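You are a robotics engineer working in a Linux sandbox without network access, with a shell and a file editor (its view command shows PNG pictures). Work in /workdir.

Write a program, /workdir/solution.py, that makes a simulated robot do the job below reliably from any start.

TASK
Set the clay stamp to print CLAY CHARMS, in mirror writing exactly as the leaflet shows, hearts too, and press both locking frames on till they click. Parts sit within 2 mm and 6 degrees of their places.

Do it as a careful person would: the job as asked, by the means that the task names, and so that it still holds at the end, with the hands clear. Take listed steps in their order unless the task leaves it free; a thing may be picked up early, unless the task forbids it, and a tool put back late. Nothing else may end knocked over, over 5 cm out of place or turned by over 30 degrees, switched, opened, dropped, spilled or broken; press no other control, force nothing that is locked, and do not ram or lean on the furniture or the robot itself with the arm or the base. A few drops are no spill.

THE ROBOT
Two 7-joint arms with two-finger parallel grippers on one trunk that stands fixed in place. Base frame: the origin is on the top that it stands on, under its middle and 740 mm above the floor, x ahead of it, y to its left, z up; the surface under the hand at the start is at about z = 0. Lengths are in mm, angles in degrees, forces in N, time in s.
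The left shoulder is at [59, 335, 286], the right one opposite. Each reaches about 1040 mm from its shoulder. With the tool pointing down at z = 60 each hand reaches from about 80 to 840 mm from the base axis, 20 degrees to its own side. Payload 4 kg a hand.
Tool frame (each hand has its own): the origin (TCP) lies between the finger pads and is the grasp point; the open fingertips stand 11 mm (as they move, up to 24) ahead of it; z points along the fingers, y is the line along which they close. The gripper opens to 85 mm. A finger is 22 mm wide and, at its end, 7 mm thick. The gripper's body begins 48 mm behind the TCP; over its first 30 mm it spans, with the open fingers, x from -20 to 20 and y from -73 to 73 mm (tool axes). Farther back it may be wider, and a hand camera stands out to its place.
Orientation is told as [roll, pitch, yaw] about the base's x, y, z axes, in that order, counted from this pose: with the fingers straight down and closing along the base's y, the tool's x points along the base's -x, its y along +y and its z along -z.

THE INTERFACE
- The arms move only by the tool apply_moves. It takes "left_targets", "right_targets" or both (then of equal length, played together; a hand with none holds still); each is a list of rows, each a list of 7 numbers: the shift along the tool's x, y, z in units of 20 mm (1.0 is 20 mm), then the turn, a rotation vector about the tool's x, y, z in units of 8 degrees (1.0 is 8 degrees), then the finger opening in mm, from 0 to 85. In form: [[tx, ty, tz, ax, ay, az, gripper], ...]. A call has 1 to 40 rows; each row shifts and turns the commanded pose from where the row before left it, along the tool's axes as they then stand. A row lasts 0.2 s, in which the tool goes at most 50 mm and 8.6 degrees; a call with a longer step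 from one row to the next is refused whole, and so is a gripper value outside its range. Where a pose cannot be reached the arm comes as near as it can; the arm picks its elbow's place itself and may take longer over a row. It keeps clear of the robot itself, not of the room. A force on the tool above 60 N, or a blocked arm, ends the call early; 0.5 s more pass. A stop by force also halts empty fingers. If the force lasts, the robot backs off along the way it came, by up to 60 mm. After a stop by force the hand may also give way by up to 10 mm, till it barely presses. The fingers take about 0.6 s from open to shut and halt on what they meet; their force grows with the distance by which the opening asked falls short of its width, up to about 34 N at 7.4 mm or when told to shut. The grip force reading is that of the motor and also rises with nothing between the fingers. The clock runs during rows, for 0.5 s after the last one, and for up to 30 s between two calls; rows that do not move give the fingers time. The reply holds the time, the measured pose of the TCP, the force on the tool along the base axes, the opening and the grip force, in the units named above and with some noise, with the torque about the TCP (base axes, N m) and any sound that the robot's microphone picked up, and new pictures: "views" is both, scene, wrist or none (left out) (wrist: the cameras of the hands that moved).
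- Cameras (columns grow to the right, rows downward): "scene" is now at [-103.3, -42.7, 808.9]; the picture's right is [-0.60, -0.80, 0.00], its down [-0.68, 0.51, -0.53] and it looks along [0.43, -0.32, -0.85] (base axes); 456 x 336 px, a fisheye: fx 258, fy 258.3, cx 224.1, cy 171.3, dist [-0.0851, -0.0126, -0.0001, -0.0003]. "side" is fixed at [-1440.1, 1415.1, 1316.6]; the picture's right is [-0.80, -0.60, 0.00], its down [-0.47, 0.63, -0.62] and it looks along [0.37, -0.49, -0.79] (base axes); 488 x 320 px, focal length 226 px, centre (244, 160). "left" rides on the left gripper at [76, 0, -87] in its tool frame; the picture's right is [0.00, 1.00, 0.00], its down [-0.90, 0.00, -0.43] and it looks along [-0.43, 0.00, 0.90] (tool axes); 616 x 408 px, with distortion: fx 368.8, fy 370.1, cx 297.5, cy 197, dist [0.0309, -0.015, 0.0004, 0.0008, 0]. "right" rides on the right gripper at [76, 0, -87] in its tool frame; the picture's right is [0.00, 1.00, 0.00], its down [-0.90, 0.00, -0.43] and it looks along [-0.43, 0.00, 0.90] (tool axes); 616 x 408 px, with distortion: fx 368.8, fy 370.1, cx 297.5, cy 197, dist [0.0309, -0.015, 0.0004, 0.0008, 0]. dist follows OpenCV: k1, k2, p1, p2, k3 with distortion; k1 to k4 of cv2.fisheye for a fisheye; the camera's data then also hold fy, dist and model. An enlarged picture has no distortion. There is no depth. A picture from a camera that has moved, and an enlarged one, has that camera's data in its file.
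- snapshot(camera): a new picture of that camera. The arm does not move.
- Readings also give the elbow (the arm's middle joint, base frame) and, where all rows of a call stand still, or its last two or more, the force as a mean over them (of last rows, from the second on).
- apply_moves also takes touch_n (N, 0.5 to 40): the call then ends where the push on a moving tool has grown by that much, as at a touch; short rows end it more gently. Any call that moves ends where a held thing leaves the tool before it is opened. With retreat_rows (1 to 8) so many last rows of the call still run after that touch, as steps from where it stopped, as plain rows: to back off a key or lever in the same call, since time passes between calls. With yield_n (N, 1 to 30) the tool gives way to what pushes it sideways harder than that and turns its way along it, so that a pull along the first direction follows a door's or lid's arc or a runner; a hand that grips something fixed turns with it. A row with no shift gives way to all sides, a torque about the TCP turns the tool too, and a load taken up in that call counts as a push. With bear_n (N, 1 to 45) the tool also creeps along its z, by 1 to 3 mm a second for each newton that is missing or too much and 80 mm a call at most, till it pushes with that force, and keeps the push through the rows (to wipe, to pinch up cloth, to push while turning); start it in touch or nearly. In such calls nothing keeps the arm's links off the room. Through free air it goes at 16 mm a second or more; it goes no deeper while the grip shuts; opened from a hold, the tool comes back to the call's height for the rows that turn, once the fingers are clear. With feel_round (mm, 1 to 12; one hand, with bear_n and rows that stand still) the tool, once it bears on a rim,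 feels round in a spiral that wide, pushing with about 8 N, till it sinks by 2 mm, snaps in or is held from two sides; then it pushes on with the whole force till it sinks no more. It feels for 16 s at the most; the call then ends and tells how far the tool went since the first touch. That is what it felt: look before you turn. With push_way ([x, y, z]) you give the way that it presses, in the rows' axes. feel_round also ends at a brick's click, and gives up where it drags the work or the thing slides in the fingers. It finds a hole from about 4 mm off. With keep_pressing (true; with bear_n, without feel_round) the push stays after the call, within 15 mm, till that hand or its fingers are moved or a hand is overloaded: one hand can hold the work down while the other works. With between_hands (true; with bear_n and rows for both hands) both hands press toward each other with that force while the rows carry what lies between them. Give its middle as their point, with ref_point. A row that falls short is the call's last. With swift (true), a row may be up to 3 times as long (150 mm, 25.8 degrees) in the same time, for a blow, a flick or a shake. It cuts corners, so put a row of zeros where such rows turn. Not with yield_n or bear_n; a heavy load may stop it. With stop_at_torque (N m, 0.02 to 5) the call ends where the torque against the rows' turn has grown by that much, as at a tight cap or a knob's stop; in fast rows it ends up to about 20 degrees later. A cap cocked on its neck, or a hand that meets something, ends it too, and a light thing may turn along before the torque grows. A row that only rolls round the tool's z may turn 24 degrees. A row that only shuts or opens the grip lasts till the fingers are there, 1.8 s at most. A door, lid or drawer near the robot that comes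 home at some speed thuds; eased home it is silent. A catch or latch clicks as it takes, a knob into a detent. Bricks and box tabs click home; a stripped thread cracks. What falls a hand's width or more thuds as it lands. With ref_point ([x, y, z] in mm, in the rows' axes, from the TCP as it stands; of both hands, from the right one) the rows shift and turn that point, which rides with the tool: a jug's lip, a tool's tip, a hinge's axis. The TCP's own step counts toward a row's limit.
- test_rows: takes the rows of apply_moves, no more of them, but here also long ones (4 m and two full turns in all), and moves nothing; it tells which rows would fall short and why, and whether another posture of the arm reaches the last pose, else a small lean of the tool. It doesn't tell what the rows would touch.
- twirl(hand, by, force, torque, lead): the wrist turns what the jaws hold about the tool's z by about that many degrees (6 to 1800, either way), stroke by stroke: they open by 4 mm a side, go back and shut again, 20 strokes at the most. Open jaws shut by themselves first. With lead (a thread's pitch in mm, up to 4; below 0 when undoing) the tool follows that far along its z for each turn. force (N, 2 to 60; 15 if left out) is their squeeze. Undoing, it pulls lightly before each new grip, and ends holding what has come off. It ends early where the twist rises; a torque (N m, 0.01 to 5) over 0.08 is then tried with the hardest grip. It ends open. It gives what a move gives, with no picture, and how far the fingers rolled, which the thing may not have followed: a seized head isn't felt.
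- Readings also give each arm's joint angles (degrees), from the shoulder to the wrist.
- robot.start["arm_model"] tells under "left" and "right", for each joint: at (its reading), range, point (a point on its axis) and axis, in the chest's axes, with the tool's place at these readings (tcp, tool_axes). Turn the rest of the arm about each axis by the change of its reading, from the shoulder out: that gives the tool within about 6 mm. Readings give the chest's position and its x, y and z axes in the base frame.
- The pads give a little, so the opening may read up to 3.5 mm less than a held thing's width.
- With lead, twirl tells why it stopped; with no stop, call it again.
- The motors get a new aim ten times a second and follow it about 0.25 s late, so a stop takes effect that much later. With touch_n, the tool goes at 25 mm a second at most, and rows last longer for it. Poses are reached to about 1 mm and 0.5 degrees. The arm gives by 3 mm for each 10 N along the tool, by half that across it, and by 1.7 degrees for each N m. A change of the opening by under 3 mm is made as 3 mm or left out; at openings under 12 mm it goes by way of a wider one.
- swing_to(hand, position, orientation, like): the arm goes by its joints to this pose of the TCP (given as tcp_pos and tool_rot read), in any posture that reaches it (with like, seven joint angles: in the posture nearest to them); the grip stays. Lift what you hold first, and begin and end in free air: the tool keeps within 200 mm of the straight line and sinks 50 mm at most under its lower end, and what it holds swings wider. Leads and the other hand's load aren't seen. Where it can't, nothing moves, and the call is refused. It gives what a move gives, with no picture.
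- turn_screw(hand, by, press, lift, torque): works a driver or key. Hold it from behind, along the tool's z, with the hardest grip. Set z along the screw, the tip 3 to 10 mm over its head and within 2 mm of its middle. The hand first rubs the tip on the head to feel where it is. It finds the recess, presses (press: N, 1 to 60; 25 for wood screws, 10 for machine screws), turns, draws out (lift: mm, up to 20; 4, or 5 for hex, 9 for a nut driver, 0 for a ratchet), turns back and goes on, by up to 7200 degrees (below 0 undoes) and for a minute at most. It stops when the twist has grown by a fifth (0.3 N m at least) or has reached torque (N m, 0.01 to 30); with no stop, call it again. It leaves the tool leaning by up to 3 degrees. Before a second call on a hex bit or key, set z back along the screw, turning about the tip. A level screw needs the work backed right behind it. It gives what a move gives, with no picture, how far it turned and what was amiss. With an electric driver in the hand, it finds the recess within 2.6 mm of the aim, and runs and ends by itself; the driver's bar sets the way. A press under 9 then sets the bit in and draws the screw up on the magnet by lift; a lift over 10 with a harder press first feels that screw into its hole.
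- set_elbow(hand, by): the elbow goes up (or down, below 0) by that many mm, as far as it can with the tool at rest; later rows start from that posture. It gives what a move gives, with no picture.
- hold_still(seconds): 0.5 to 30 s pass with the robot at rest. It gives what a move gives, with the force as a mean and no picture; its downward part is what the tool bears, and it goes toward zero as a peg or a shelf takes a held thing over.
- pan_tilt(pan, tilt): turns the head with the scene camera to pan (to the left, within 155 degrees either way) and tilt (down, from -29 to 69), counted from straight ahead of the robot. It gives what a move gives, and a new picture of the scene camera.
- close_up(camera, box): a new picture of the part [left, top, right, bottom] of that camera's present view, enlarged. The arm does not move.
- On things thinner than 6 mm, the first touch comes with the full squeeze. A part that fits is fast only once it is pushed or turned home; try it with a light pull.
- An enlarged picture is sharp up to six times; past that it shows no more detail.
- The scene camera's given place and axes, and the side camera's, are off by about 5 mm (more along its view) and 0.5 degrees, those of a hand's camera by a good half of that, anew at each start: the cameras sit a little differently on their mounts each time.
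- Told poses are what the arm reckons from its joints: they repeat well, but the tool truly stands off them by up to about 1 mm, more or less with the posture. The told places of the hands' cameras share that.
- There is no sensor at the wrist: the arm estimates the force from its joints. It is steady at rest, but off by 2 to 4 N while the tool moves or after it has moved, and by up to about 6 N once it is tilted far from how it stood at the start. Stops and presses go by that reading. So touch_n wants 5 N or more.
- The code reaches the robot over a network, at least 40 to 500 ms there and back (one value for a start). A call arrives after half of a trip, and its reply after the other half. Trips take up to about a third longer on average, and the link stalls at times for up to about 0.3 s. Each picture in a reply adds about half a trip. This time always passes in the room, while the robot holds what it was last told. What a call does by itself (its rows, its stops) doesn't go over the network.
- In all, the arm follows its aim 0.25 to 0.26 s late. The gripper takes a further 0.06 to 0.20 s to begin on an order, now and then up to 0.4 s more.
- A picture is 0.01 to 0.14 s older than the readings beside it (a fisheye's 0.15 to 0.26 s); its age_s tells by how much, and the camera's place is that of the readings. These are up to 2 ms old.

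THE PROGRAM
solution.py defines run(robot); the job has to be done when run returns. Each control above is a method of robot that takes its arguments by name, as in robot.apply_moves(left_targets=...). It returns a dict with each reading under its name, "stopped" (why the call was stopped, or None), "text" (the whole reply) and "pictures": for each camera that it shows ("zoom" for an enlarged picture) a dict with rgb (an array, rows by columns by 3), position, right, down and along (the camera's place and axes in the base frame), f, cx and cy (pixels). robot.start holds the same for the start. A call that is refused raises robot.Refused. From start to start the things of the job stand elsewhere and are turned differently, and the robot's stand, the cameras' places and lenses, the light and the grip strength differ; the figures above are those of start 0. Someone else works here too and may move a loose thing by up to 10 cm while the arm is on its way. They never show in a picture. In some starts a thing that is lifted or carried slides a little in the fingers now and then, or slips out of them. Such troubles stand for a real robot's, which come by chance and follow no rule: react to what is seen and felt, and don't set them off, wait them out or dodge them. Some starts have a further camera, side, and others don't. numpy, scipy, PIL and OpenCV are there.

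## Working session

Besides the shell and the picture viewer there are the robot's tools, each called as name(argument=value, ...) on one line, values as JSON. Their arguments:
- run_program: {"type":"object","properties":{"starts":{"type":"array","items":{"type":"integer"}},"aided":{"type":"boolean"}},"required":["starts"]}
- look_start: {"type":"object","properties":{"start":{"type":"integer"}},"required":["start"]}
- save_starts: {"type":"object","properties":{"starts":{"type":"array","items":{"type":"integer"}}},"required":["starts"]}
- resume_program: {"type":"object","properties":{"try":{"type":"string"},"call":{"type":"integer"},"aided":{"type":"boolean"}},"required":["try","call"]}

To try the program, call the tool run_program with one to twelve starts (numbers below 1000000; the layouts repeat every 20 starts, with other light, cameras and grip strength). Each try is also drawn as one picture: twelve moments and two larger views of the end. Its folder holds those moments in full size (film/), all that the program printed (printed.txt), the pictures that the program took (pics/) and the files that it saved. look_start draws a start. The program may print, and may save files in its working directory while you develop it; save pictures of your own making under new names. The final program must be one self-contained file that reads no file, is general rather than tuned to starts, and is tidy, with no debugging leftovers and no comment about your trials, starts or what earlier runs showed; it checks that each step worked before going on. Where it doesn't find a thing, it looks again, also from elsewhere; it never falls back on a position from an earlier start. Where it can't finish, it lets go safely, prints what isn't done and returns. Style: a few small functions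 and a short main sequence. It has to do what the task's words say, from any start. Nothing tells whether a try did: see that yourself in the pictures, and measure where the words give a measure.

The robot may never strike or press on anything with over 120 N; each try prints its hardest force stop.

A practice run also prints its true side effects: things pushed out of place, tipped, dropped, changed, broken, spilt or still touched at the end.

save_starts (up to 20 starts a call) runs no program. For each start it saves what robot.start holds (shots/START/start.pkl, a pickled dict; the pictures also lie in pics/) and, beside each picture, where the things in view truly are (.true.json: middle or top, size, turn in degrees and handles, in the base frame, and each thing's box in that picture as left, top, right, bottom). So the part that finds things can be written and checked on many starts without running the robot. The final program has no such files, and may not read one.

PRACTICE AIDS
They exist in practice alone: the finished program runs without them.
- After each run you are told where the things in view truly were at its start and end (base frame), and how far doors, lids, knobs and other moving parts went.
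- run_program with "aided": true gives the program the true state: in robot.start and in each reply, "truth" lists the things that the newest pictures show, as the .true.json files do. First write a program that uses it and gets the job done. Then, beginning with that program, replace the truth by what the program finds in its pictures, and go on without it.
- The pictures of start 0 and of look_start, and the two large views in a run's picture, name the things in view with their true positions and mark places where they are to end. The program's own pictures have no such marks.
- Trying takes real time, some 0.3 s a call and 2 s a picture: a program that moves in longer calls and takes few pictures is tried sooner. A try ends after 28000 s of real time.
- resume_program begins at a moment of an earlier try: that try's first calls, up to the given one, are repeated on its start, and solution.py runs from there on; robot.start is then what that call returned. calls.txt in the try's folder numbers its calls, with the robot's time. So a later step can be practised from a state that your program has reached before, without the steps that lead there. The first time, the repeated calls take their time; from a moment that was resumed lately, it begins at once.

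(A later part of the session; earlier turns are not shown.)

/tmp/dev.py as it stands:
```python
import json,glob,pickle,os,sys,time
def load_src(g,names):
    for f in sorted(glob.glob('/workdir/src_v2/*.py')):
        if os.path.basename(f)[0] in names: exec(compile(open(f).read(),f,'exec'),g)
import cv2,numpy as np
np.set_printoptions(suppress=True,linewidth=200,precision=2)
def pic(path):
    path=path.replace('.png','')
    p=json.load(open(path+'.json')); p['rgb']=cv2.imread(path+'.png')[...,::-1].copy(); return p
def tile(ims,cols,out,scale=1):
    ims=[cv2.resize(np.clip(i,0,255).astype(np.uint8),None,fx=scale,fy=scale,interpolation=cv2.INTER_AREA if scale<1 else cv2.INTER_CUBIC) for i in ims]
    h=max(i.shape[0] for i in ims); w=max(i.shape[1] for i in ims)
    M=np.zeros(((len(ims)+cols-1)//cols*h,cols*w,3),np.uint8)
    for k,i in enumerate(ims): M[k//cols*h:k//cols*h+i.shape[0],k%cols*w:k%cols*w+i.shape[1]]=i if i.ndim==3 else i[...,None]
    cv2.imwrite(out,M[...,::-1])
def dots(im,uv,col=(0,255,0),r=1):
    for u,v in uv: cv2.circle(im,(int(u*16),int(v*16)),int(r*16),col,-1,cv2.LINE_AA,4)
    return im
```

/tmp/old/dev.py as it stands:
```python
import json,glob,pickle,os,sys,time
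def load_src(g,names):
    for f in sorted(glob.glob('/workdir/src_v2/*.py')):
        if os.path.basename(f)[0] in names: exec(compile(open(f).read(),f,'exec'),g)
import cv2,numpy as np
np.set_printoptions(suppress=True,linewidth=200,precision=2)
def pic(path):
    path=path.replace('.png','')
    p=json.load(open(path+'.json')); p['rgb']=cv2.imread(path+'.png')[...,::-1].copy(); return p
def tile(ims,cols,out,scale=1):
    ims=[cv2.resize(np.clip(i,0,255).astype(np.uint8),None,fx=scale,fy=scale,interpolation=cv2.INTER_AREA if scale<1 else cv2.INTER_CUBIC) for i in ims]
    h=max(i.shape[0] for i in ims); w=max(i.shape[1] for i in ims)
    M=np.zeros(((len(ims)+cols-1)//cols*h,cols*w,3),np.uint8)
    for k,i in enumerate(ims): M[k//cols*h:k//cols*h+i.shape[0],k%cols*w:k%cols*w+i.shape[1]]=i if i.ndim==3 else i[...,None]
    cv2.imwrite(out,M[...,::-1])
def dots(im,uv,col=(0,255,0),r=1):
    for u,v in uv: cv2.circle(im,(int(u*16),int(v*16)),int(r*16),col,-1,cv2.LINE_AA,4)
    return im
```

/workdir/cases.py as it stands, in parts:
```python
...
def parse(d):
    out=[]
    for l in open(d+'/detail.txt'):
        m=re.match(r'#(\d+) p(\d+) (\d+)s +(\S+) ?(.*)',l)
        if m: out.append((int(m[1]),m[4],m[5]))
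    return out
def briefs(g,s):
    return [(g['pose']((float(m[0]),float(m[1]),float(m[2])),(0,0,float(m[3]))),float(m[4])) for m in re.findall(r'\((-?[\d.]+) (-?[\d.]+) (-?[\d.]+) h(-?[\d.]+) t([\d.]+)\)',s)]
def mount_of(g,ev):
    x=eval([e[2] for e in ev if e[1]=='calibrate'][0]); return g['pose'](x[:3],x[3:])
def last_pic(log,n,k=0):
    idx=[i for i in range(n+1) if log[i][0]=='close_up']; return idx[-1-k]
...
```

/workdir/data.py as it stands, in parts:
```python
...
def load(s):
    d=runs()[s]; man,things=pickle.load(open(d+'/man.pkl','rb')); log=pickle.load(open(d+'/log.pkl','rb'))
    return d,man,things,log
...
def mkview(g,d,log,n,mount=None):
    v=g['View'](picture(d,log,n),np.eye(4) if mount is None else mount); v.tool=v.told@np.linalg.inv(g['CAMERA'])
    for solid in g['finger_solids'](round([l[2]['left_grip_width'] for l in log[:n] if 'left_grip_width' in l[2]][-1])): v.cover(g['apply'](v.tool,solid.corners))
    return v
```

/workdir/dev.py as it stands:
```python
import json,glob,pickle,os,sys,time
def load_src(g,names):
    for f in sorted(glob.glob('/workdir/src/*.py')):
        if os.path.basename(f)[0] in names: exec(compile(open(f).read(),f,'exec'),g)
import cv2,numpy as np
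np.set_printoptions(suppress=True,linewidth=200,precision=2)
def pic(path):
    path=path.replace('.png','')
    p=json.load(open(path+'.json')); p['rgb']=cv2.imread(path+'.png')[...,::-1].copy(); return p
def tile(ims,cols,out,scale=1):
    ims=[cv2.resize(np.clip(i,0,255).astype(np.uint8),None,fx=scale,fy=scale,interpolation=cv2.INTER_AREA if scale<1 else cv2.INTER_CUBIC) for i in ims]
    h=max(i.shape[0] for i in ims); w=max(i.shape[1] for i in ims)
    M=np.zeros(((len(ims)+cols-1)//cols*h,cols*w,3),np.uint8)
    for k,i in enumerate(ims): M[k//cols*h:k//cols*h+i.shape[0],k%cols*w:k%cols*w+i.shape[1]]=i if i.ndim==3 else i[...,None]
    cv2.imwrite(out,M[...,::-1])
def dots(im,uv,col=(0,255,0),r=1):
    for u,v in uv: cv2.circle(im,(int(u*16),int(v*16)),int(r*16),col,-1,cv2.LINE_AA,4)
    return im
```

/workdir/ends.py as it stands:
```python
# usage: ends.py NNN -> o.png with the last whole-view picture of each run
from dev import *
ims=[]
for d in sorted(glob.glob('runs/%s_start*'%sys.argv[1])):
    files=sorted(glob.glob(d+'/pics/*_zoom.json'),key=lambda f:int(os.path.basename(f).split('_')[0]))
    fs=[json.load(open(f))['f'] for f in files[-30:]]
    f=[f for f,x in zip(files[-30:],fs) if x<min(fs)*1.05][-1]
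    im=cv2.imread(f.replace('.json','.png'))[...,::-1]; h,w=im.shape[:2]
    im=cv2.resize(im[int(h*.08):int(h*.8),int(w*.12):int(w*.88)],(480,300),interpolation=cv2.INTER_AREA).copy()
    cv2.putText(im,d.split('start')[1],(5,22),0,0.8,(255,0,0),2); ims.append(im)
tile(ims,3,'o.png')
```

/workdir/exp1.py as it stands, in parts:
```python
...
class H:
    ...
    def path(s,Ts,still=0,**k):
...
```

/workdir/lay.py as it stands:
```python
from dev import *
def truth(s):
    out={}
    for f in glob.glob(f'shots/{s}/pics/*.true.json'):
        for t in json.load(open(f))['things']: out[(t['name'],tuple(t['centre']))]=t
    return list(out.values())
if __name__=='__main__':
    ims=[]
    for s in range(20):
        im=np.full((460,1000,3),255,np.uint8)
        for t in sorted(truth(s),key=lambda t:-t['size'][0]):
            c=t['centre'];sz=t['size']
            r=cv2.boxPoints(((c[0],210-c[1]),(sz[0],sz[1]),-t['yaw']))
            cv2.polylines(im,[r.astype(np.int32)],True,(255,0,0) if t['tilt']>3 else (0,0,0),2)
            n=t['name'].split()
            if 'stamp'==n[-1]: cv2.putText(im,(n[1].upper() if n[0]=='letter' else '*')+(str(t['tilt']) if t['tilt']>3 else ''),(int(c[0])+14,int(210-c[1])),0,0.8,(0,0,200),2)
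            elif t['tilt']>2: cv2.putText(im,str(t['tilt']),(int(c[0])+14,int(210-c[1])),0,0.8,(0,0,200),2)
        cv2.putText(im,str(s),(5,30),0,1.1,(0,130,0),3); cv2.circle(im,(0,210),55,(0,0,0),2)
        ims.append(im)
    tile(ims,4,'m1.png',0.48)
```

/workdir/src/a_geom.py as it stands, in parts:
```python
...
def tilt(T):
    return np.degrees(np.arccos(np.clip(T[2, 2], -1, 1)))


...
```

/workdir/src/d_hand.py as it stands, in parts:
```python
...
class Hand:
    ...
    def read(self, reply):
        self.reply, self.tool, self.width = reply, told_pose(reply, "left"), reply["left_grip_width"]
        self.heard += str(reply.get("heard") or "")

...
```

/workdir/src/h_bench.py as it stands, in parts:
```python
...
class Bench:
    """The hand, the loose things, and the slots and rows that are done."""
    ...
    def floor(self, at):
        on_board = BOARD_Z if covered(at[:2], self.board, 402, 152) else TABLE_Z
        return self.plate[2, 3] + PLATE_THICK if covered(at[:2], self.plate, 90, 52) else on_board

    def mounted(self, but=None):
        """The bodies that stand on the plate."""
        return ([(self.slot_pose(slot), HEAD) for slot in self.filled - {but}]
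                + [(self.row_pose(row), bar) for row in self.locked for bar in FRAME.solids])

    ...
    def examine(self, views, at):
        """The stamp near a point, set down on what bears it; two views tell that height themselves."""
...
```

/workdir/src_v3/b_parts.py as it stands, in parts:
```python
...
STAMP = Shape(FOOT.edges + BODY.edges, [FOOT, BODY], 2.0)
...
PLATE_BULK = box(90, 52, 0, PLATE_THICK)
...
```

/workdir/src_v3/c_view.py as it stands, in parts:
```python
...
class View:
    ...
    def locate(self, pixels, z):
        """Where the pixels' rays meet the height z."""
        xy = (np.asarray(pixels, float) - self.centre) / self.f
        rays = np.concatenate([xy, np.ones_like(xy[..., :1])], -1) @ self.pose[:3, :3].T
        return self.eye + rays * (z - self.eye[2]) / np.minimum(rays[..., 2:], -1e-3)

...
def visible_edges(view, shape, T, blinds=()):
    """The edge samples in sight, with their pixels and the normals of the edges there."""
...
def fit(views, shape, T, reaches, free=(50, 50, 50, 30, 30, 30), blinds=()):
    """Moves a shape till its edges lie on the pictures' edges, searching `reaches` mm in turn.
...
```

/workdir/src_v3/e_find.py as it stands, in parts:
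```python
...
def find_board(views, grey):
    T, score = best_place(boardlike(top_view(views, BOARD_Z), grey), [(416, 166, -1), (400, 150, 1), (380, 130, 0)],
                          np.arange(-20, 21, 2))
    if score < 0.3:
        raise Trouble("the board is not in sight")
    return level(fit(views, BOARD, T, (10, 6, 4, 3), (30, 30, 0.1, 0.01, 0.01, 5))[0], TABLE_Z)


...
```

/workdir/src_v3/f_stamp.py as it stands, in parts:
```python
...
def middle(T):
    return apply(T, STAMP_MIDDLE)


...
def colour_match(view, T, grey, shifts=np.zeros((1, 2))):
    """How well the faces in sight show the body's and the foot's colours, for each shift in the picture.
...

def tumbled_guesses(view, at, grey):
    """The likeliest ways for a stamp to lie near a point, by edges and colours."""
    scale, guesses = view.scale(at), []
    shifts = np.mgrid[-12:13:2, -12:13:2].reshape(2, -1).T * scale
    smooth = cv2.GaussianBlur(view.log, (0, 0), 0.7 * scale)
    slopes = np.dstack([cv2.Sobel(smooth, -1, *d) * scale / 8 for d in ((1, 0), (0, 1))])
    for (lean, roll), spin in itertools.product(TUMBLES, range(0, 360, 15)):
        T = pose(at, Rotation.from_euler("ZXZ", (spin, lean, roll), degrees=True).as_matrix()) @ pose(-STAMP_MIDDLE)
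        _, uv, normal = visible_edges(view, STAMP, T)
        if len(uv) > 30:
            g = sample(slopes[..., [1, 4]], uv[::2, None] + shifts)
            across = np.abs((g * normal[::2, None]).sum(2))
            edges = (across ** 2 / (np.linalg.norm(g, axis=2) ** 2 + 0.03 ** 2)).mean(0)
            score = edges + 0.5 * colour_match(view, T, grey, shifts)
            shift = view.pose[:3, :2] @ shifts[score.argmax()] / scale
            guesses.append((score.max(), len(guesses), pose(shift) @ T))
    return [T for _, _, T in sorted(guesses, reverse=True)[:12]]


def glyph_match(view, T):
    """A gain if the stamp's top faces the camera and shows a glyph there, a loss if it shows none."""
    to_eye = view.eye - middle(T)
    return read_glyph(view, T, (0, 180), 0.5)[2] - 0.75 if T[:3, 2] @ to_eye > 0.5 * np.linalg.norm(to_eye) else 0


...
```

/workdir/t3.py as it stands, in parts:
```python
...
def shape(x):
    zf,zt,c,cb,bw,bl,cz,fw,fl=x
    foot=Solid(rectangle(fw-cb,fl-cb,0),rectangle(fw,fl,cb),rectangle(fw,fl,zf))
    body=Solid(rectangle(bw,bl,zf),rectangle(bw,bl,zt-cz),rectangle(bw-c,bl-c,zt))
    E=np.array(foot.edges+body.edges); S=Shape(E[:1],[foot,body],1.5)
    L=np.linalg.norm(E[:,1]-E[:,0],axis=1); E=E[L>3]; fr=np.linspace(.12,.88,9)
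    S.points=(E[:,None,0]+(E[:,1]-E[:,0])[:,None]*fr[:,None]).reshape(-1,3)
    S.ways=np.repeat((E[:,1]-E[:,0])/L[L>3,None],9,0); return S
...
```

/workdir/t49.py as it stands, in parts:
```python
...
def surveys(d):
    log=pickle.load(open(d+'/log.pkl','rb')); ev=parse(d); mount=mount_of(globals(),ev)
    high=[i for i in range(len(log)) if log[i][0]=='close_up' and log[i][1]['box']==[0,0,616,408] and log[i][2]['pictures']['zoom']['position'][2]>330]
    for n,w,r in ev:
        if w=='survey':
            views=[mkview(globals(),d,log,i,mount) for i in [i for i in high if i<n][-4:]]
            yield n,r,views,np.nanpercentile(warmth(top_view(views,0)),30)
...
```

```bash
cd /workdir && export OMP_NUM_THREADS=1 && python ends.py 029 && cp o.png m1.png && for s in 112 113 138 157; do echo == $s; grep -B3 "TROUBLE" runs/029_start$s/detail.txt | cut -c1-150; done
```

```text
== 112
#258 p69 436s plan_stamp (1, 2) None direct=False cost 0.6 open 31 lean 10 -> (314.6 -111.0 19.0 h-150.0 t90.0)
#262 p69 453s take True width 18.8 force [0.5, 0.0, 0.3]
#269 p69 469s    stopped: stopped in row 1 (left hand): the held thing left the tool; the commanded pose is now the  [-0.7, -0.5, 1.8]
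#269 p69 469s TROUBLE in lower stopped in row 1 (left hand): the held thing left the tool; the commanded pose is now the measured one
--
#290 p78 533s plan_stamp (1, 2) None direct=False cost 2.7 open 31 lean 20 -> (616.6 42.7 11.3 h60.0 t15.0)
#297 p80 553s examine 2 (None, '(373.4 -77.1 14.1 h-69.2 t95.6)') q0.72
#297 p80 553s plan_stamp (1, 2) None direct=False cost 3.0 open 32 lean 36 -> (328.2 -68.1 12.5 h-60.0 t18.0)
#301 p80 570s TROUBLE in take the grip missed
--
#319 p90 630s survey plate (470.1 -40.6 9.0 h-180.0 t0.0) stamps C(193,-115) T(250,-100) H(823,103) E(690,-101) A(655,-111) None(373,-79) frames ['(46
#319 p90 630s plan_stamp (1, 2) None direct=False cost 3.0 open 31 lean 23 -> (322.7 -68.4 11.3 h30.0 t15.0)
#325 p92 647s examine 2 None q0.74
#325 p92 647s TROUBLE in set_stamp a stamp is not where it was
== 113
#217 p57 381s plan_stamp (1, 0) None direct=False cost 2.2 open 32 lean 42 -> (316.8 -11.9 12.5 h120.0 t18.0)
#221 p57 398s take True width 19.8 force [1.4, 0.3, -0.1]
#222 p57 400s    stopped: stopped in row 4 (left hand): the held thing left the tool; the commanded pose is now the  [0.7, 0.0, 1.5]
#222 p57 400s TROUBLE in set_down stopped in row 4 (left hand): the held thing left the tool; the commanded pose is now the measured one
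--
#312 p80 582s plan_stamp (1, 2) R direct=True cost 0.5 open 31 lean 0 -> (481.7 -15.9 17.0 h180.0 t0.0)
#316 p80 589s take True width 18.9 force [0.4, 2.0, -1.9]
#322 p80 600s    stopped: stopped in row 1 (left hand): the held thing left the tool; the commanded pose is now the  [-1.3, 0.9, -2.7]
#322 p80 600s TROUBLE in look_at_plate stopped in row 1 (left hand): the held thing left the tool; the commanded pose is now the measured one
== 138
#383 p91 691s plan_stamp (1, 4) H direct=True cost 1.9 open 31 lean 20 -> (514.2 3.5 16.8 h-5.8 t0.0)
#387 p91 698s take True width 18.9 force [0.7, 0.7, -2.5]
#392 p92 707s fit_plate [-0.4 -0.1  0.   0.1] q0.79
#392 p92 707s TROUBLE in look_at_plate the plate is not where it was
== 157
#95 p34 205s take True width 18.9 force [0.3, 0.5, 0.1]
#99 p35 212s fit_plate [-0.4 -0.9  0.  -0.1] q0.71
#100 p35 214s    stopped: stopped in row 5 (left hand): the held thing left the tool; the commanded pose is now the  [-0.4, 0.7, 0.8]
#100 p35 214s TROUBLE in fit_on_plate stopped in row 5 (left hand): the held thing left the tool; the commanded pose is now the measured one
--
#160 p49 360s examine 2 ('*', '(329.2 -104.3 9.0 h-149.8 t0.0)') q0.86
#160 p49 360s plan_stamp (0, 1) None direct=False cost 4.7 open 32 lean 52 -> (665.0 183.7 3.5 h180.0 t18.0)
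#167 p51 376s examine 2 None q0.46
#167 p51 376s TROUBLE in set_stamp a stamp is not where it was
--
#183 p58 438s survey plate (471.5 -40.1 9.2 h-179.7 t0.0) stamps L(127,-78) C(196,-83) T(252,-100) S(126,116) C(316,-35) A(628,-99) A(614,-49) M(628,5
#183 p58 438s plan_stamp (0, 1) None direct=False cost 2.4 open 32 lean 47 -> (464.1 169.8 14.3 h150.0 t101.5)
#191 p60 470s examine 2 None q0.49
#191 p60 470s TROUBLE in set_stamp a stamp is not where it was
```

View /workdir/m1.png

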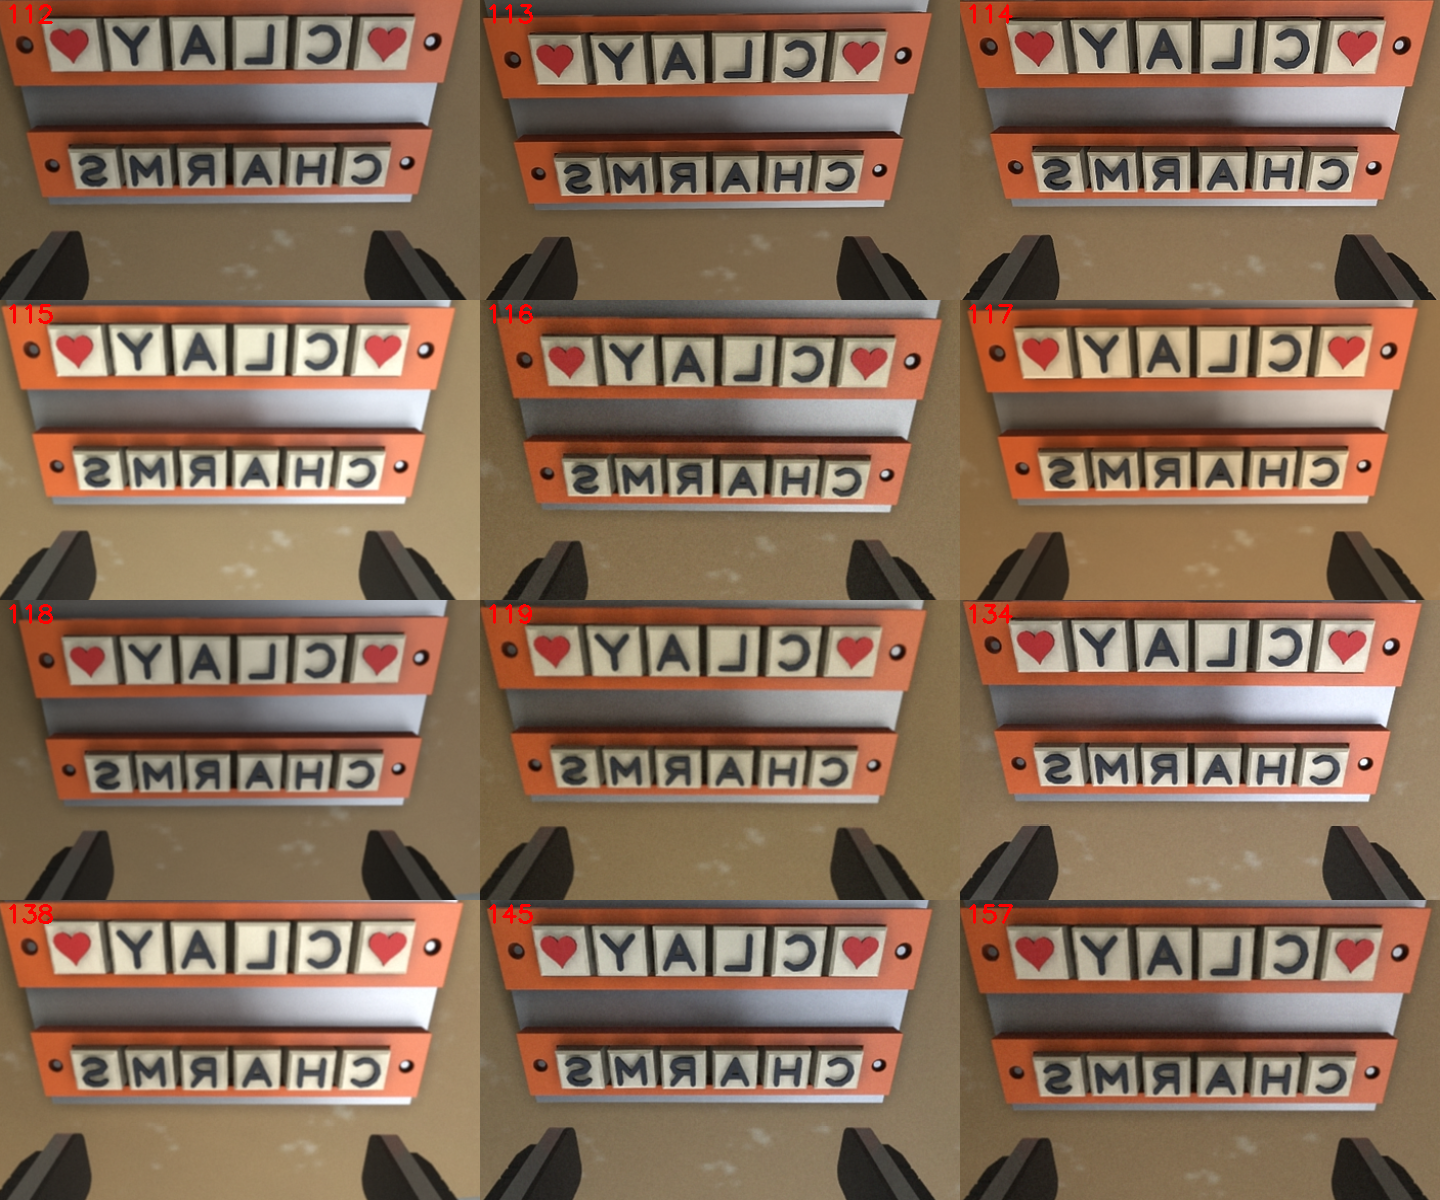

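```bash
cd /workdir && awk -F'[# ]' '$2>=250 && $2<=360' runs/029_start112/detail.txt | grep -v "fit_plate\|examine 1 None" | cut -c1-150 | head -32; echo; awk -F'[# ]' '$2>=100 && $2<=245' runs/029_start157/detail.txt | grep -v "fit_plate\|examine 1 None" | cut -c1-150 | head -42; cat show.py
```

```text
#253 p67 428s seated True q0.90
#253 p67 428s plan_stamp (1, 2) None direct=False cost 0.8 open 31 lean 10 -> (314.6 -111.0 19.0 h-150.0 t90.0)
#258 p69 436s examine 2 (None, '(551.1 -199.6 10.1 h111.1 t89.6)') q0.89
#258 p69 436s plan_stamp (1, 2) None direct=False cost 0.6 open 31 lean 10 -> (314.6 -111.0 19.0 h-150.0 t90.0)
#262 p69 453s take True width 18.8 force [0.5, 0.0, 0.3]
#269 p69 469s    stopped: stopped in row 1 (left hand): the held thing left the tool; the commanded pose is now the  [-0.7, -0.5, 1.8]
#269 p69 469s TROUBLE in lower stopped in row 1 (left hand): the held thing left the tool; the commanded pose is now the measured one
#285 p76 516s examine 1 (None, '(373.0 -78.9 19.0 h24.6 t89.9)') q0.87
#287 p77 529s examine 1 ('A', '(654.9 -111.0 9.0 h-149.7 t0.0)') q0.89
#290 p78 533s survey plate (470.7 -40.3 9.1 h-179.9 t0.0) stamps C(193,-115) T(250,-100) H(823,103) E(690,-101) None(373,-79) A(655,-111) frames ['(46
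#290 p78 533s plan_stamp (1, 2) None direct=False cost 2.7 open 31 lean 20 -> (616.6 42.7 11.3 h60.0 t15.0)
#297 p80 553s examine 2 (None, '(373.4 -77.1 14.1 h-69.2 t95.6)') q0.72
#297 p80 553s plan_stamp (1, 2) None direct=False cost 3.0 open 32 lean 36 -> (328.2 -68.1 12.5 h-60.0 t18.0)
#301 p80 570s TROUBLE in take the grip missed
#319 p90 630s examine 1 (None, '(373.2 -79.0 20.8 h27.4 t93.3)') q0.91
#319 p90 630s survey plate (470.1 -40.6 9.0 h-180.0 t0.0) stamps C(193,-115) T(250,-100) H(823,103) E(690,-101) A(655,-111) None(373,-79) frames ['(46
#319 p90 630s plan_stamp (1, 2) None direct=False cost 3.0 open 31 lean 23 -> (322.7 -68.4 11.3 h30.0 t15.0)
#325 p92 647s examine 2 None q0.74
#325 p92 647s TROUBLE in set_stamp a stamp is not where it was
#340 p99 694s examine 1 (None, '(372.6 -79.1 19.0 h24.9 t89.9)') q0.91
#346 p103 704s survey plate (470.2 -40.6 9.1 h-179.8 t0.0) stamps C(193,-115) T(250,-100) H(823,103) E(690,-101) A(655,-111) None(373,-79) frames ['(4
#346 p103 704s plan_stamp (1, 2) None direct=False cost 2.7 open 31 lean 20 -> (322.7 -68.4 11.3 h30.0 t15.0)
#353 p105 748s examine 2 (None, '(372.0 -78.7 19.3 h25.1 t90.5)') q0.95
#353 p105 748s plan_stamp (1, 2) None direct=False cost 2.4 open 31 lean 20 -> (322.7 -68.4 11.3 h30.0 t15.0)
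#357 p105 765s take True width 19.2 force [0.1, 1.0, 1.2]

#100 p35 214s    stopped: stopped in row 5 (left hand): the held thing left the tool; the commanded pose is now the  [-0.4, 0.7, 0.8]
#100 p35 214s TROUBLE in fit_on_plate stopped in row 5 (left hand): the held thing left the tool; the commanded pose is now the measured one
#119 p43 264s examine 1 (None, '(962.2 393.5 23.3 h32.6 t116.5)') q0.55
#119 p43 264s survey plate (472.6 -40.0 9.2 h-179.8 t0.0) stamps L(127,-78) C(196,-83) T(252,-100) S(126,116) None(326,128) C(316,-35) A(628,-99) A(61
#119 p43 264s plan_stamp (0, 1) None direct=False cost 0.6 open 31 lean 0 -> (314.6 -111.0 19.0 h-150.0 t90.0)
#124 p45 278s examine 2 (None, '(326.9 128.6 10.1 h-82.1 t89.8)') q0.90
#124 p45 278s plan_stamp (0, 1) None direct=False cost 0.4 open 31 lean 0 -> (314.6 -111.0 19.0 h-150.0 t90.0)
#128 p45 291s take True width 18.9 force [-0.3, 0.2, 0.7]
#133 p45 302s lower True off [ 0.5  0.5  0.3 -0.2  0.1  0. ] force [-0.4, 0.6, 5.3]
#136 p45 307s plan_stamp (0, 1) None direct=False cost 2.9 open 31 lean 20 -> (327.7 -103.4 11.3 h30.0 t15.0)
#142 p47 318s examine 2 (None, '(314.9 -110.6 19.1 h-149.8 t90.2)') q0.95
#142 p47 318s plan_stamp (0, 1) None direct=False cost 2.6 open 31 lean 20 -> (327.7 -103.4 11.3 h30.0 t15.0)
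#146 p47 331s take True width 18.9 force [-1.2, 1.3, 1.0]
#153 p47 350s lower True off [-0.2  0.5 -0.4  0.2  0.2  0. ] force [-1.3, 4.2, 5.1]
#156 p47 354s plan_stamp (0, 1) None direct=False cost 0.1 open 31 lean 0 -> (325.0 -105.0 9.0 h30.0 t0.0)
#160 p49 360s examine 2 ('*', '(329.2 -104.3 9.0 h-149.8 t0.0)') q0.86
#160 p49 360s plan_stamp (0, 1) None direct=False cost 4.7 open 32 lean 52 -> (665.0 183.7 3.5 h180.0 t18.0)
#167 p51 376s examine 2 None q0.46
#167 p51 376s TROUBLE in set_stamp a stamp is not where it was
#181 p57 425s examine 1 (None, '(306.8 -193.5 14.2 h23.2 t101.2)') q0.82
#183 p58 438s examine 1 (None, '(471.1 -63.5 54.3 h19.6 t171.9)') q0.55
#183 p58 438s survey plate (471.5 -40.1 9.2 h-179.7 t0.0) stamps L(127,-78) C(196,-83) T(252,-100) S(126,116) C(316,-35) A(628,-99) A(614,-49) M(628,5
#183 p58 438s plan_stamp (0, 1) None direct=False cost 2.4 open 32 lean 47 -> (464.1 169.8 14.3 h150.0 t101.5)
#191 p60 470s examine 2 None q0.49
#191 p60 470s TROUBLE in set_stamp a stamp is not where it was
#205 p65 512s examine 1 (None, '(474.9 -61.4 53.3 h49.3 t132.3)') q0.65
#205 p65 512s survey plate (472.0 -40.3 9.0 h-179.6 t0.0) stamps L(127,-78) C(196,-83) T(252,-100) S(126,116) C(316,-35) A(628,-99) A(614,-49) M(628,5
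#205 p65 512s plan_stamp (0, 1) None direct=False cost 2.5 open 37 lean 34 -> (481.0 190.4 10.0 h60.0 t90.0)
#211 p67 538s examine 2 (None, '(470.5 -63.5 42.0 h21.9 t129.7)') q0.80
#211 p67 538s plan_stamp (0, 1) None direct=False cost 2.2 open 37 lean 14 -> (464.0 169.6 10.0 h-120.0 t90.0)
#216 p67 564s take True width 25.2 force [-0.5, -0.7, -0.6]
#227 p67 592s lower True off [ 1.3 -0.2  0.4  0.2  0.2  0.1] force [-0.1, -2.3, 5.8]
#230 p67 597s plan_stamp (0, 1) None direct=False cost 2.5 open 31 lean 20 -> (463.4 177.3 2.3 h-120.0 t15.0)
#235 p69 605s examine 2 (None, '(462.6 168.2 10.0 h-121.1 t90.0)') q0.94
#235 p69 605s plan_stamp (0, 1) None direct=False cost 2.5 open 31 lean 20 -> (463.4 177.3 2.3 h-120.0 t15.0)
#239 p69 622s take True width 18.9 force [-1.2, 0.2, -0.3]
#244 p69 636s lower True off [-0.1  0.7  0.9  0.1  0.2 -0. ] force [-1.3, -1.2, 5.7]
import sys,glob,os,cv2
from dev import tile
d=sys.argv[1]; files=sorted(glob.glob(d+'/pics/*_zoom.png'),key=lambda f:int(os.path.basename(f).split('_')[0]))
ims=[]
for p in eval(sys.argv[2]):
    im=cv2.imread(files[p-1])[...,::-1].copy(); cv2.putText(im,str(p),(5,30),0,1,(255,255,0),2); ims.append(im)
tile(ims,int(sys.argv[3]),'o.png',float(sys.argv[4]))
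```

```bash
cd /workdir && export OMP_NUM_THREADS=1 && python show.py runs/029_start112 "[76,79,80,91,92,104]" 6 0.42 && cp o.png m1.png && python show.py runs/029_start157 "[37,38,39,58,59,60,65,66,67,43,50,51]" 6 0.42 && cp o.png m2.png && python -c "
import cv2,numpy as np
a,b=cv2.imread('m1.png'),cv2.imread('m2.png'); w=max(a.shape[1],b.shape[1])
cv2.imwrite('o.png',np.vstack([np.pad(x,((0,0),(0,w-x.shape[1]),(0,0))) for x in (a,b)]))" && awk -F'[# ]' '$2>=100 && $2<=119' runs/029_start157/detail.txt | cut -c1-120; cat t52.py | head -40
```

```text
#100 p35 214s    stopped: stopped in row 5 (left hand): the held thing left the tool; the commanded pose is now the  [-0
#100 p35 214s TROUBLE in fit_on_plate stopped in row 5 (left hand): the held thing left the tool; the commanded pose is 
#112 p39 237s fit_plate [-1.3  0.7  0.  -0.2] q0.77
#113 p40 237s examine 1 None q0.43
#114 p41 237s examine 1 None q0.41
#116 p42 254s examine 1 None q0.51
#119 p43 264s examine 1 (None, '(962.2 393.5 23.3 h32.6 t116.5)') q0.55
#119 p43 264s survey plate (472.6 -40.0 9.2 h-179.8 t0.0) stamps L(127,-78) C(196,-83) T(252,-100) S(126,116) None(326,1
#119 p43 264s plan_stamp (0, 1) None direct=False cost 0.6 open 31 lean 0 -> (314.6 -111.0 19.0 h-150.0 t90.0)
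from t49 import *
def brief(T): return '(%.1f %.1f %.1f h%.1f t%.1f)'%(*T[:3,3],heading(T),tilt(T))
ims=[]
for d,n,at in (('runs/023_start83',308,(734,19,23)),('runs/023_start83',332,(734,19,23)),('runs/023_start97',487,(310,-205,11)),('runs/023_start85',122,(630,70,20))):
    log=pickle.load(open(d+'/log.pkl','rb')); ev=parse(d); mount=mount_of(globals(),ev)
    b=Bench.__new__(Bench); b.filled=set(); b.locked=set(); _,r,vs,b.grey=next(surveys(d)); b.plate=briefs(globals(),r)[0][0]; b.board=find_board(vs,b.grey)
    views=[mkview(globals(),d,log,last_pic(log,n,k),mount) for k in (1,0)]
    st=b.examine(views,np.array(at,float)); print(d,n,st and (st.glyph,brief(st.pose)),[v.eye for v in views])
    for v in views:
        im=v.rgb.astype(np.uint8).copy(); dots(im,v.project(np.array([at],float)),(255,0,0),4)
        ims.append(dots(im,visible_edges(v,STAMP,st.pose)[1]) if st else im)
tile(ims,4,'o.png',0.7)
```

View /workdir/o.png

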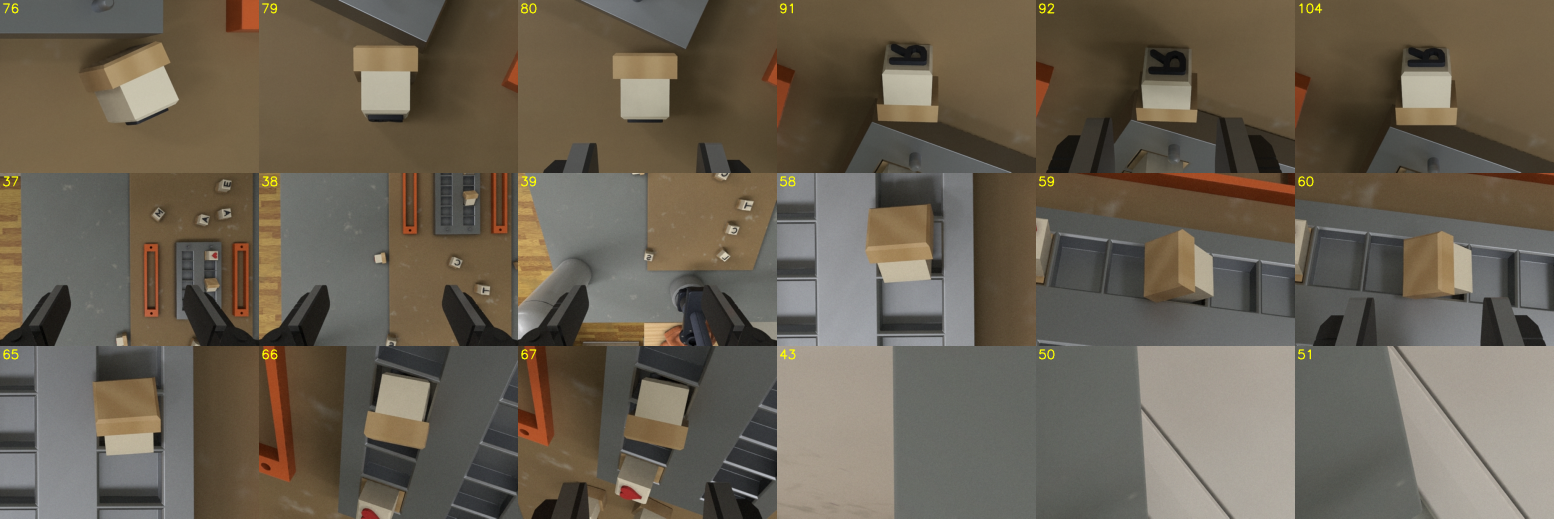

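```bash
cd /workdir && export OMP_NUM_THREADS=1 && cat t49.py | head -24 && cat > t59.py <<'E'
from t49 import *
def brief(T): return '(%.1f %.1f %.1f tilt%.0f)'%(*middle(T),tilt(T))
def callof(log,p): return [i for i,l in enumerate(log) if l[0]=='close_up'][p-1]
def setup(d,filled=()):
    log=pickle.load(open(d+'/log.pkl','rb')); ev=parse(d); mount=mount_of(globals(),ev)
    b=Bench.__new__(Bench); b.filled=set(filled); b.locked=set(); _,r,vs,b.grey=next(surveys(d)); b.plate=briefs(globals(),r)[0][0]; b.board=find_board(vs,b.grey)
    return log,mount,b
if __name__=='__main__':
  ims=[]
  for d,ps,at in (('runs/029_start112',(79,80),(360,-85,19)),('runs/029_start112',(91,92),(360,-85,19)),('runs/029_start157',(58,),(476,-65,41)),('runs/029_start157',(59,60),(472,-65,40)),('runs/029_start157',(65,),(476,-65,41))):
    log,mount,b=setup(d)
    views=[mkview(globals(),d,log,callof(log,p),mount) for p in ps]; v=views[0]
    at=v.locate(np.array(v.rgb.shape[1::-1])/2,at[2]); print(d,ps,at)
    gs=tumbled_guesses(v,at,b.grey); blinds=[(b.plate,PLATE_BULK)]
    res=[fit([v],STAMP,T,(3,2.5,2,1.5,1,0.7,0.5),(9,9,9,15,15,15),blinds) for T in gs]
    for G,(T,q) in list(zip(gs,res))[:12]: print('   ',brief(G),'->',brief(T),'q%.2f col%.2f gl%.2f'%(q,colour_match(v,T,b.grey)[0],glyph_match(views[-1],T))) if q>0.6 else None
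    st=b.examine(views,at); print('  =>',st and brief(st.pose))
    im=v.rgb.astype(np.uint8).copy(); ims.append(dots(im,visible_edges(v,STAMP,gs[0])[1],(0,0,255),2))
    if st: dots(im,visible_edges(v,STAMP,st.pose)[1],r=2)
  tile(ims,5,'o.png',0.5)
E
python t59.py
```

```text
from lay import *
from cases import *
load_src(globals(),'abcdefgh')
print(sorted(collections.Counter(t['tilt'] for s in range(20) for t in truth(s) if t['name'].endswith('stamp')).items()))
def surveys(d):
    log=pickle.load(open(d+'/log.pkl','rb')); ev=parse(d); mount=mount_of(globals(),ev)
    high=[i for i in range(len(log)) if log[i][0]=='close_up' and log[i][1]['box']==[0,0,616,408] and log[i][2]['pictures']['zoom']['position'][2]>330]
    for n,w,r in ev:
        if w=='survey':
            views=[mkview(globals(),d,log,i,mount) for i in [i for i in high if i<n][-4:]]
            yield n,r,views,np.nanpercentile(warmth(top_view(views,0)),30)
if __name__=='__main__':
    ims=[]
    for d,ks in (('runs/023_start92',(4,5,6)),('runs/023_start81',(0,)),('runs/023_start83',(0,)),('runs/023_start85',(0,)),('runs/023_start94',(0,)),('runs/023_start97',(0,)),('runs/023_start90',(0,))):
        for k,(n,r,views,grey) in enumerate(surveys(d)):
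            if k in ks:
                top=top_view(views,28); bl=boardlike(top,grey); rel=top[...,1]-np.nanmedian(top[...,1][bl>0.5])
                im=np.nan_to_num(np.dstack([bl*np.clip(rel*600,0,255),np.clip(128+rel*300,0,255)*0.5,np.clip(128+rel*300,0,255)*0.5]))
                ims.append(im.transpose(1,0,2)[::-1])
                i,j=(np.array([346,-19])-AREA_LOW)//2
                if '92' in d: print(rel[i-8:i+8:2,j-8:j+8:2].round(2)); print((warmth(top)-grey)[i-2:i+2,j-2:j+2])
            if k>=max(ks): break
    tile(ims,3,'o.png',1)
[(0, 232), (30, 1), (45, 1), (90, 4), (101, 5)]
runs/029_start112 (79, 80) [360.46 -84.93  19.  ]
    (359.6 -83.1 19.0 tilt95) -> (361.4 -83.3 13.7 tilt95) q0.68 col0.95 gl0.00
    (360.5 -84.9 19.0 tilt95) -> (361.5 -83.5 13.7 tilt95) q0.66 col0.95 gl0.00
    (359.6 -83.1 19.0 tilt95) -> (360.7 -83.0 17.6 tilt95) q0.69 col0.93 gl0.00
    (360.5 -84.9 19.0 tilt95) -> (361.1 -84.0 17.7 tilt95) q0.70 col0.94 gl0.00
  => (360.5 -84.4 19.8 tilt92)
runs/029_start112 (91, 92) [361.31 -84.75  19.  ]
    (360.1 -85.4 17.5 tilt95) -> (361.7 -83.9 13.5 tilt93) q0.67 col0.94 gl-0.29
    (360.1 -85.4 17.5 tilt95) -> (361.6 -83.9 13.6 tilt93) q0.71 col0.94 gl-0.29
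    (358.1 -84.2 15.9 tilt20) -> (361.1 -84.1 12.6 tilt21) q0.61 col0.69 gl-0.29
  => (358.6 -86.0 19.9 tilt91)
runs/029_start157 (58,) [458.64 -65.68  41.  ]
  => None
runs/029_start157 (59, 60) [469.22 -64.25  40.  ]
  => None
runs/029_start157 (65,) [459.06 -64.1   41.  ]
    (471.1 -62.1 40.9 tilt180) -> (470.9 -62.1 47.9 tilt170) q0.69 col0.91 gl0.00
    (471.1 -62.1 40.9 tilt180) -> (470.9 -62.1 48.0 tilt170) q0.69 col0.91 gl0.00
    (471.1 -62.1 40.9 tilt180) -> (470.9 -62.1 47.9 tilt170) q0.69 col0.91 gl0.00
  => (469.6 -63.0 40.8 tilt170)
```

```bash
cd /workdir && export OMP_NUM_THREADS=1 && cat > t60.py <<'E'
# collects the examine cases that were not plainly upright
from t59 import *
out=[]
for d in sorted(glob.glob('runs/02[1-9]_*')):
    if not os.path.exists(d+'/log.pkl'): continue
    try: log,mount,b=setup(d)
    except Exception as e: print('skip',d,repr(e)[:50]); continue
    slot=None
    for n,w,r in parse(d):
        if w=='plan_stamp': slot=eval(r[:6])
        if w=='lower': last=slot
        if w=='seated' and r.startswith('True') and slot: b.filled.add(slot)
        if w=='survey': b.plate=briefs(globals(),r)[0][0]
        if w=='examine':
            k=int(r[0]); br=briefs(globals(),r)
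            if br and br[0][1]<8 and '(None' not in r: continue
            idx=[last_pic(log,n,j) for j in reversed(range(k))]
            vs=[mkview(globals(),d,log,i,mount) for i in idx]
            box=log[idx[0]][1]['box']; clipped=box[0]<=0 or box[1]<=0 or box[2]>=616 or box[3]>=408
            c=lambda v,z:v.locate(np.array(v.rgb.shape[1::-1])/2,z)
            at=c(vs[0],b.floor(c(vs[0],28))+14)
            if k==2:
                z=min(np.arange(8,60,1.),key=lambda z:np.linalg.norm(c(vs[0],z)-c(vs[1],z)))
                if np.linalg.norm(c(vs[0],z)-c(vs[1],z))<2 and abs(z-at[2])<15: at=c(vs[0],z)
            out.append(dict(d=d,n=n,idx=idx,at=at,plate=b.plate,board=b.board,grey=b.grey,filled=set(b.filled),mount=mount,was=r,clipped=clipped))
pickle.dump(out,open('t60.pkl','wb'))
print(len(out),collections.Counter((len(c['idx']),'None q' in c['was'],c['clipped']) for c in out))
E
time python t60.py 2>&1 | tail
```

```text
[(0, 232), (30, 1), (45, 1), (90, 4), (101, 5)]
1172 Counter({(1, True, False): 614, (1, True, True): 343, (2, False, False): 98, (1, False, False): 94, (1, False, True): 12, (2, True, False): 11})
real	2m15.736s
user	1m33.831s
sys	0m10.845s
```

```bash
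cd /workdir && export OMP_NUM_THREADS=1 && cat > t61.py <<'E'
from t59 import *
import functools
src=open('src/f_stamp.py').read(); i=src.index('def tumbled_guesses'); j=src.index('def glyph_match')
exec(src[i:j].replace('[:12]','[:120]'))
cases=pickle.load(open('t60.pkl','rb'))
neg=[k for k,c in enumerate(cases) if len(c['idx'])==1 and 'None q' in c['was']]
chosen=[k for k in range(len(cases)) if k not in neg]+[k for k in neg if not cases[k]['clipped']][::8]
@functools.lru_cache(2)
def getlog(d): return pickle.load(open(d+'/log.pkl','rb'))
def views_of(c): return [mkview(globals(),c['d'],getlog(c['d']),i,c['mount']) for i in c['idx']]
def bench_of(c):
    b=Bench.__new__(Bench); b.filled=c['filled']; b.locked=set(); b.plate=c['plate']; b.board=c['board']; b.grey=c['grey']; return b
if __name__=='__main__':
    a=int(sys.argv[1]); out={}; t0=time.time()
    for k in sorted(chosen)[a::2]:
        c=cases[k]; vs=views_of(c); v=vs[0]; b=bench_of(c); blinds=[(b.plate,PLATE_BULK),*b.mounted()]
        res=[]
        for G in tumbled_guesses(v,c['at'],b.grey):
            T,q=fit([v],STAMP,G,(3,2.5,2,1.5,1,0.7,0.5),(9,9,9,15,15,15),blinds)
            res.append((G,T,q,colour_match(v,T,b.grey)[0],glyph_match(vs[-1],T) if q>0.45 else 0))
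        out[k]=res; pickle.dump(out,open('t61_%d.pkl'%a,'wb'))
    print(len(out),time.time()-t0)
E
(python t61.py 0 > o1.txt 2>&1 & python t61.py 1 > o2.txt 2>&1; wait); tail -n2 o1.txt o2.txt
```

```text
Still running in the background as job /tmp/bash_jobs.1000/c9b1f3353196 (pid 8399).
```

```bash
cd /workdir && python -c "
import pickle
print([len(pickle.load(open('t61_%d.pkl'%a,'rb'))) for a in (0,1)])"; cat o1.txt o2.txt | tail -4
```

```text
[104, 107]
```

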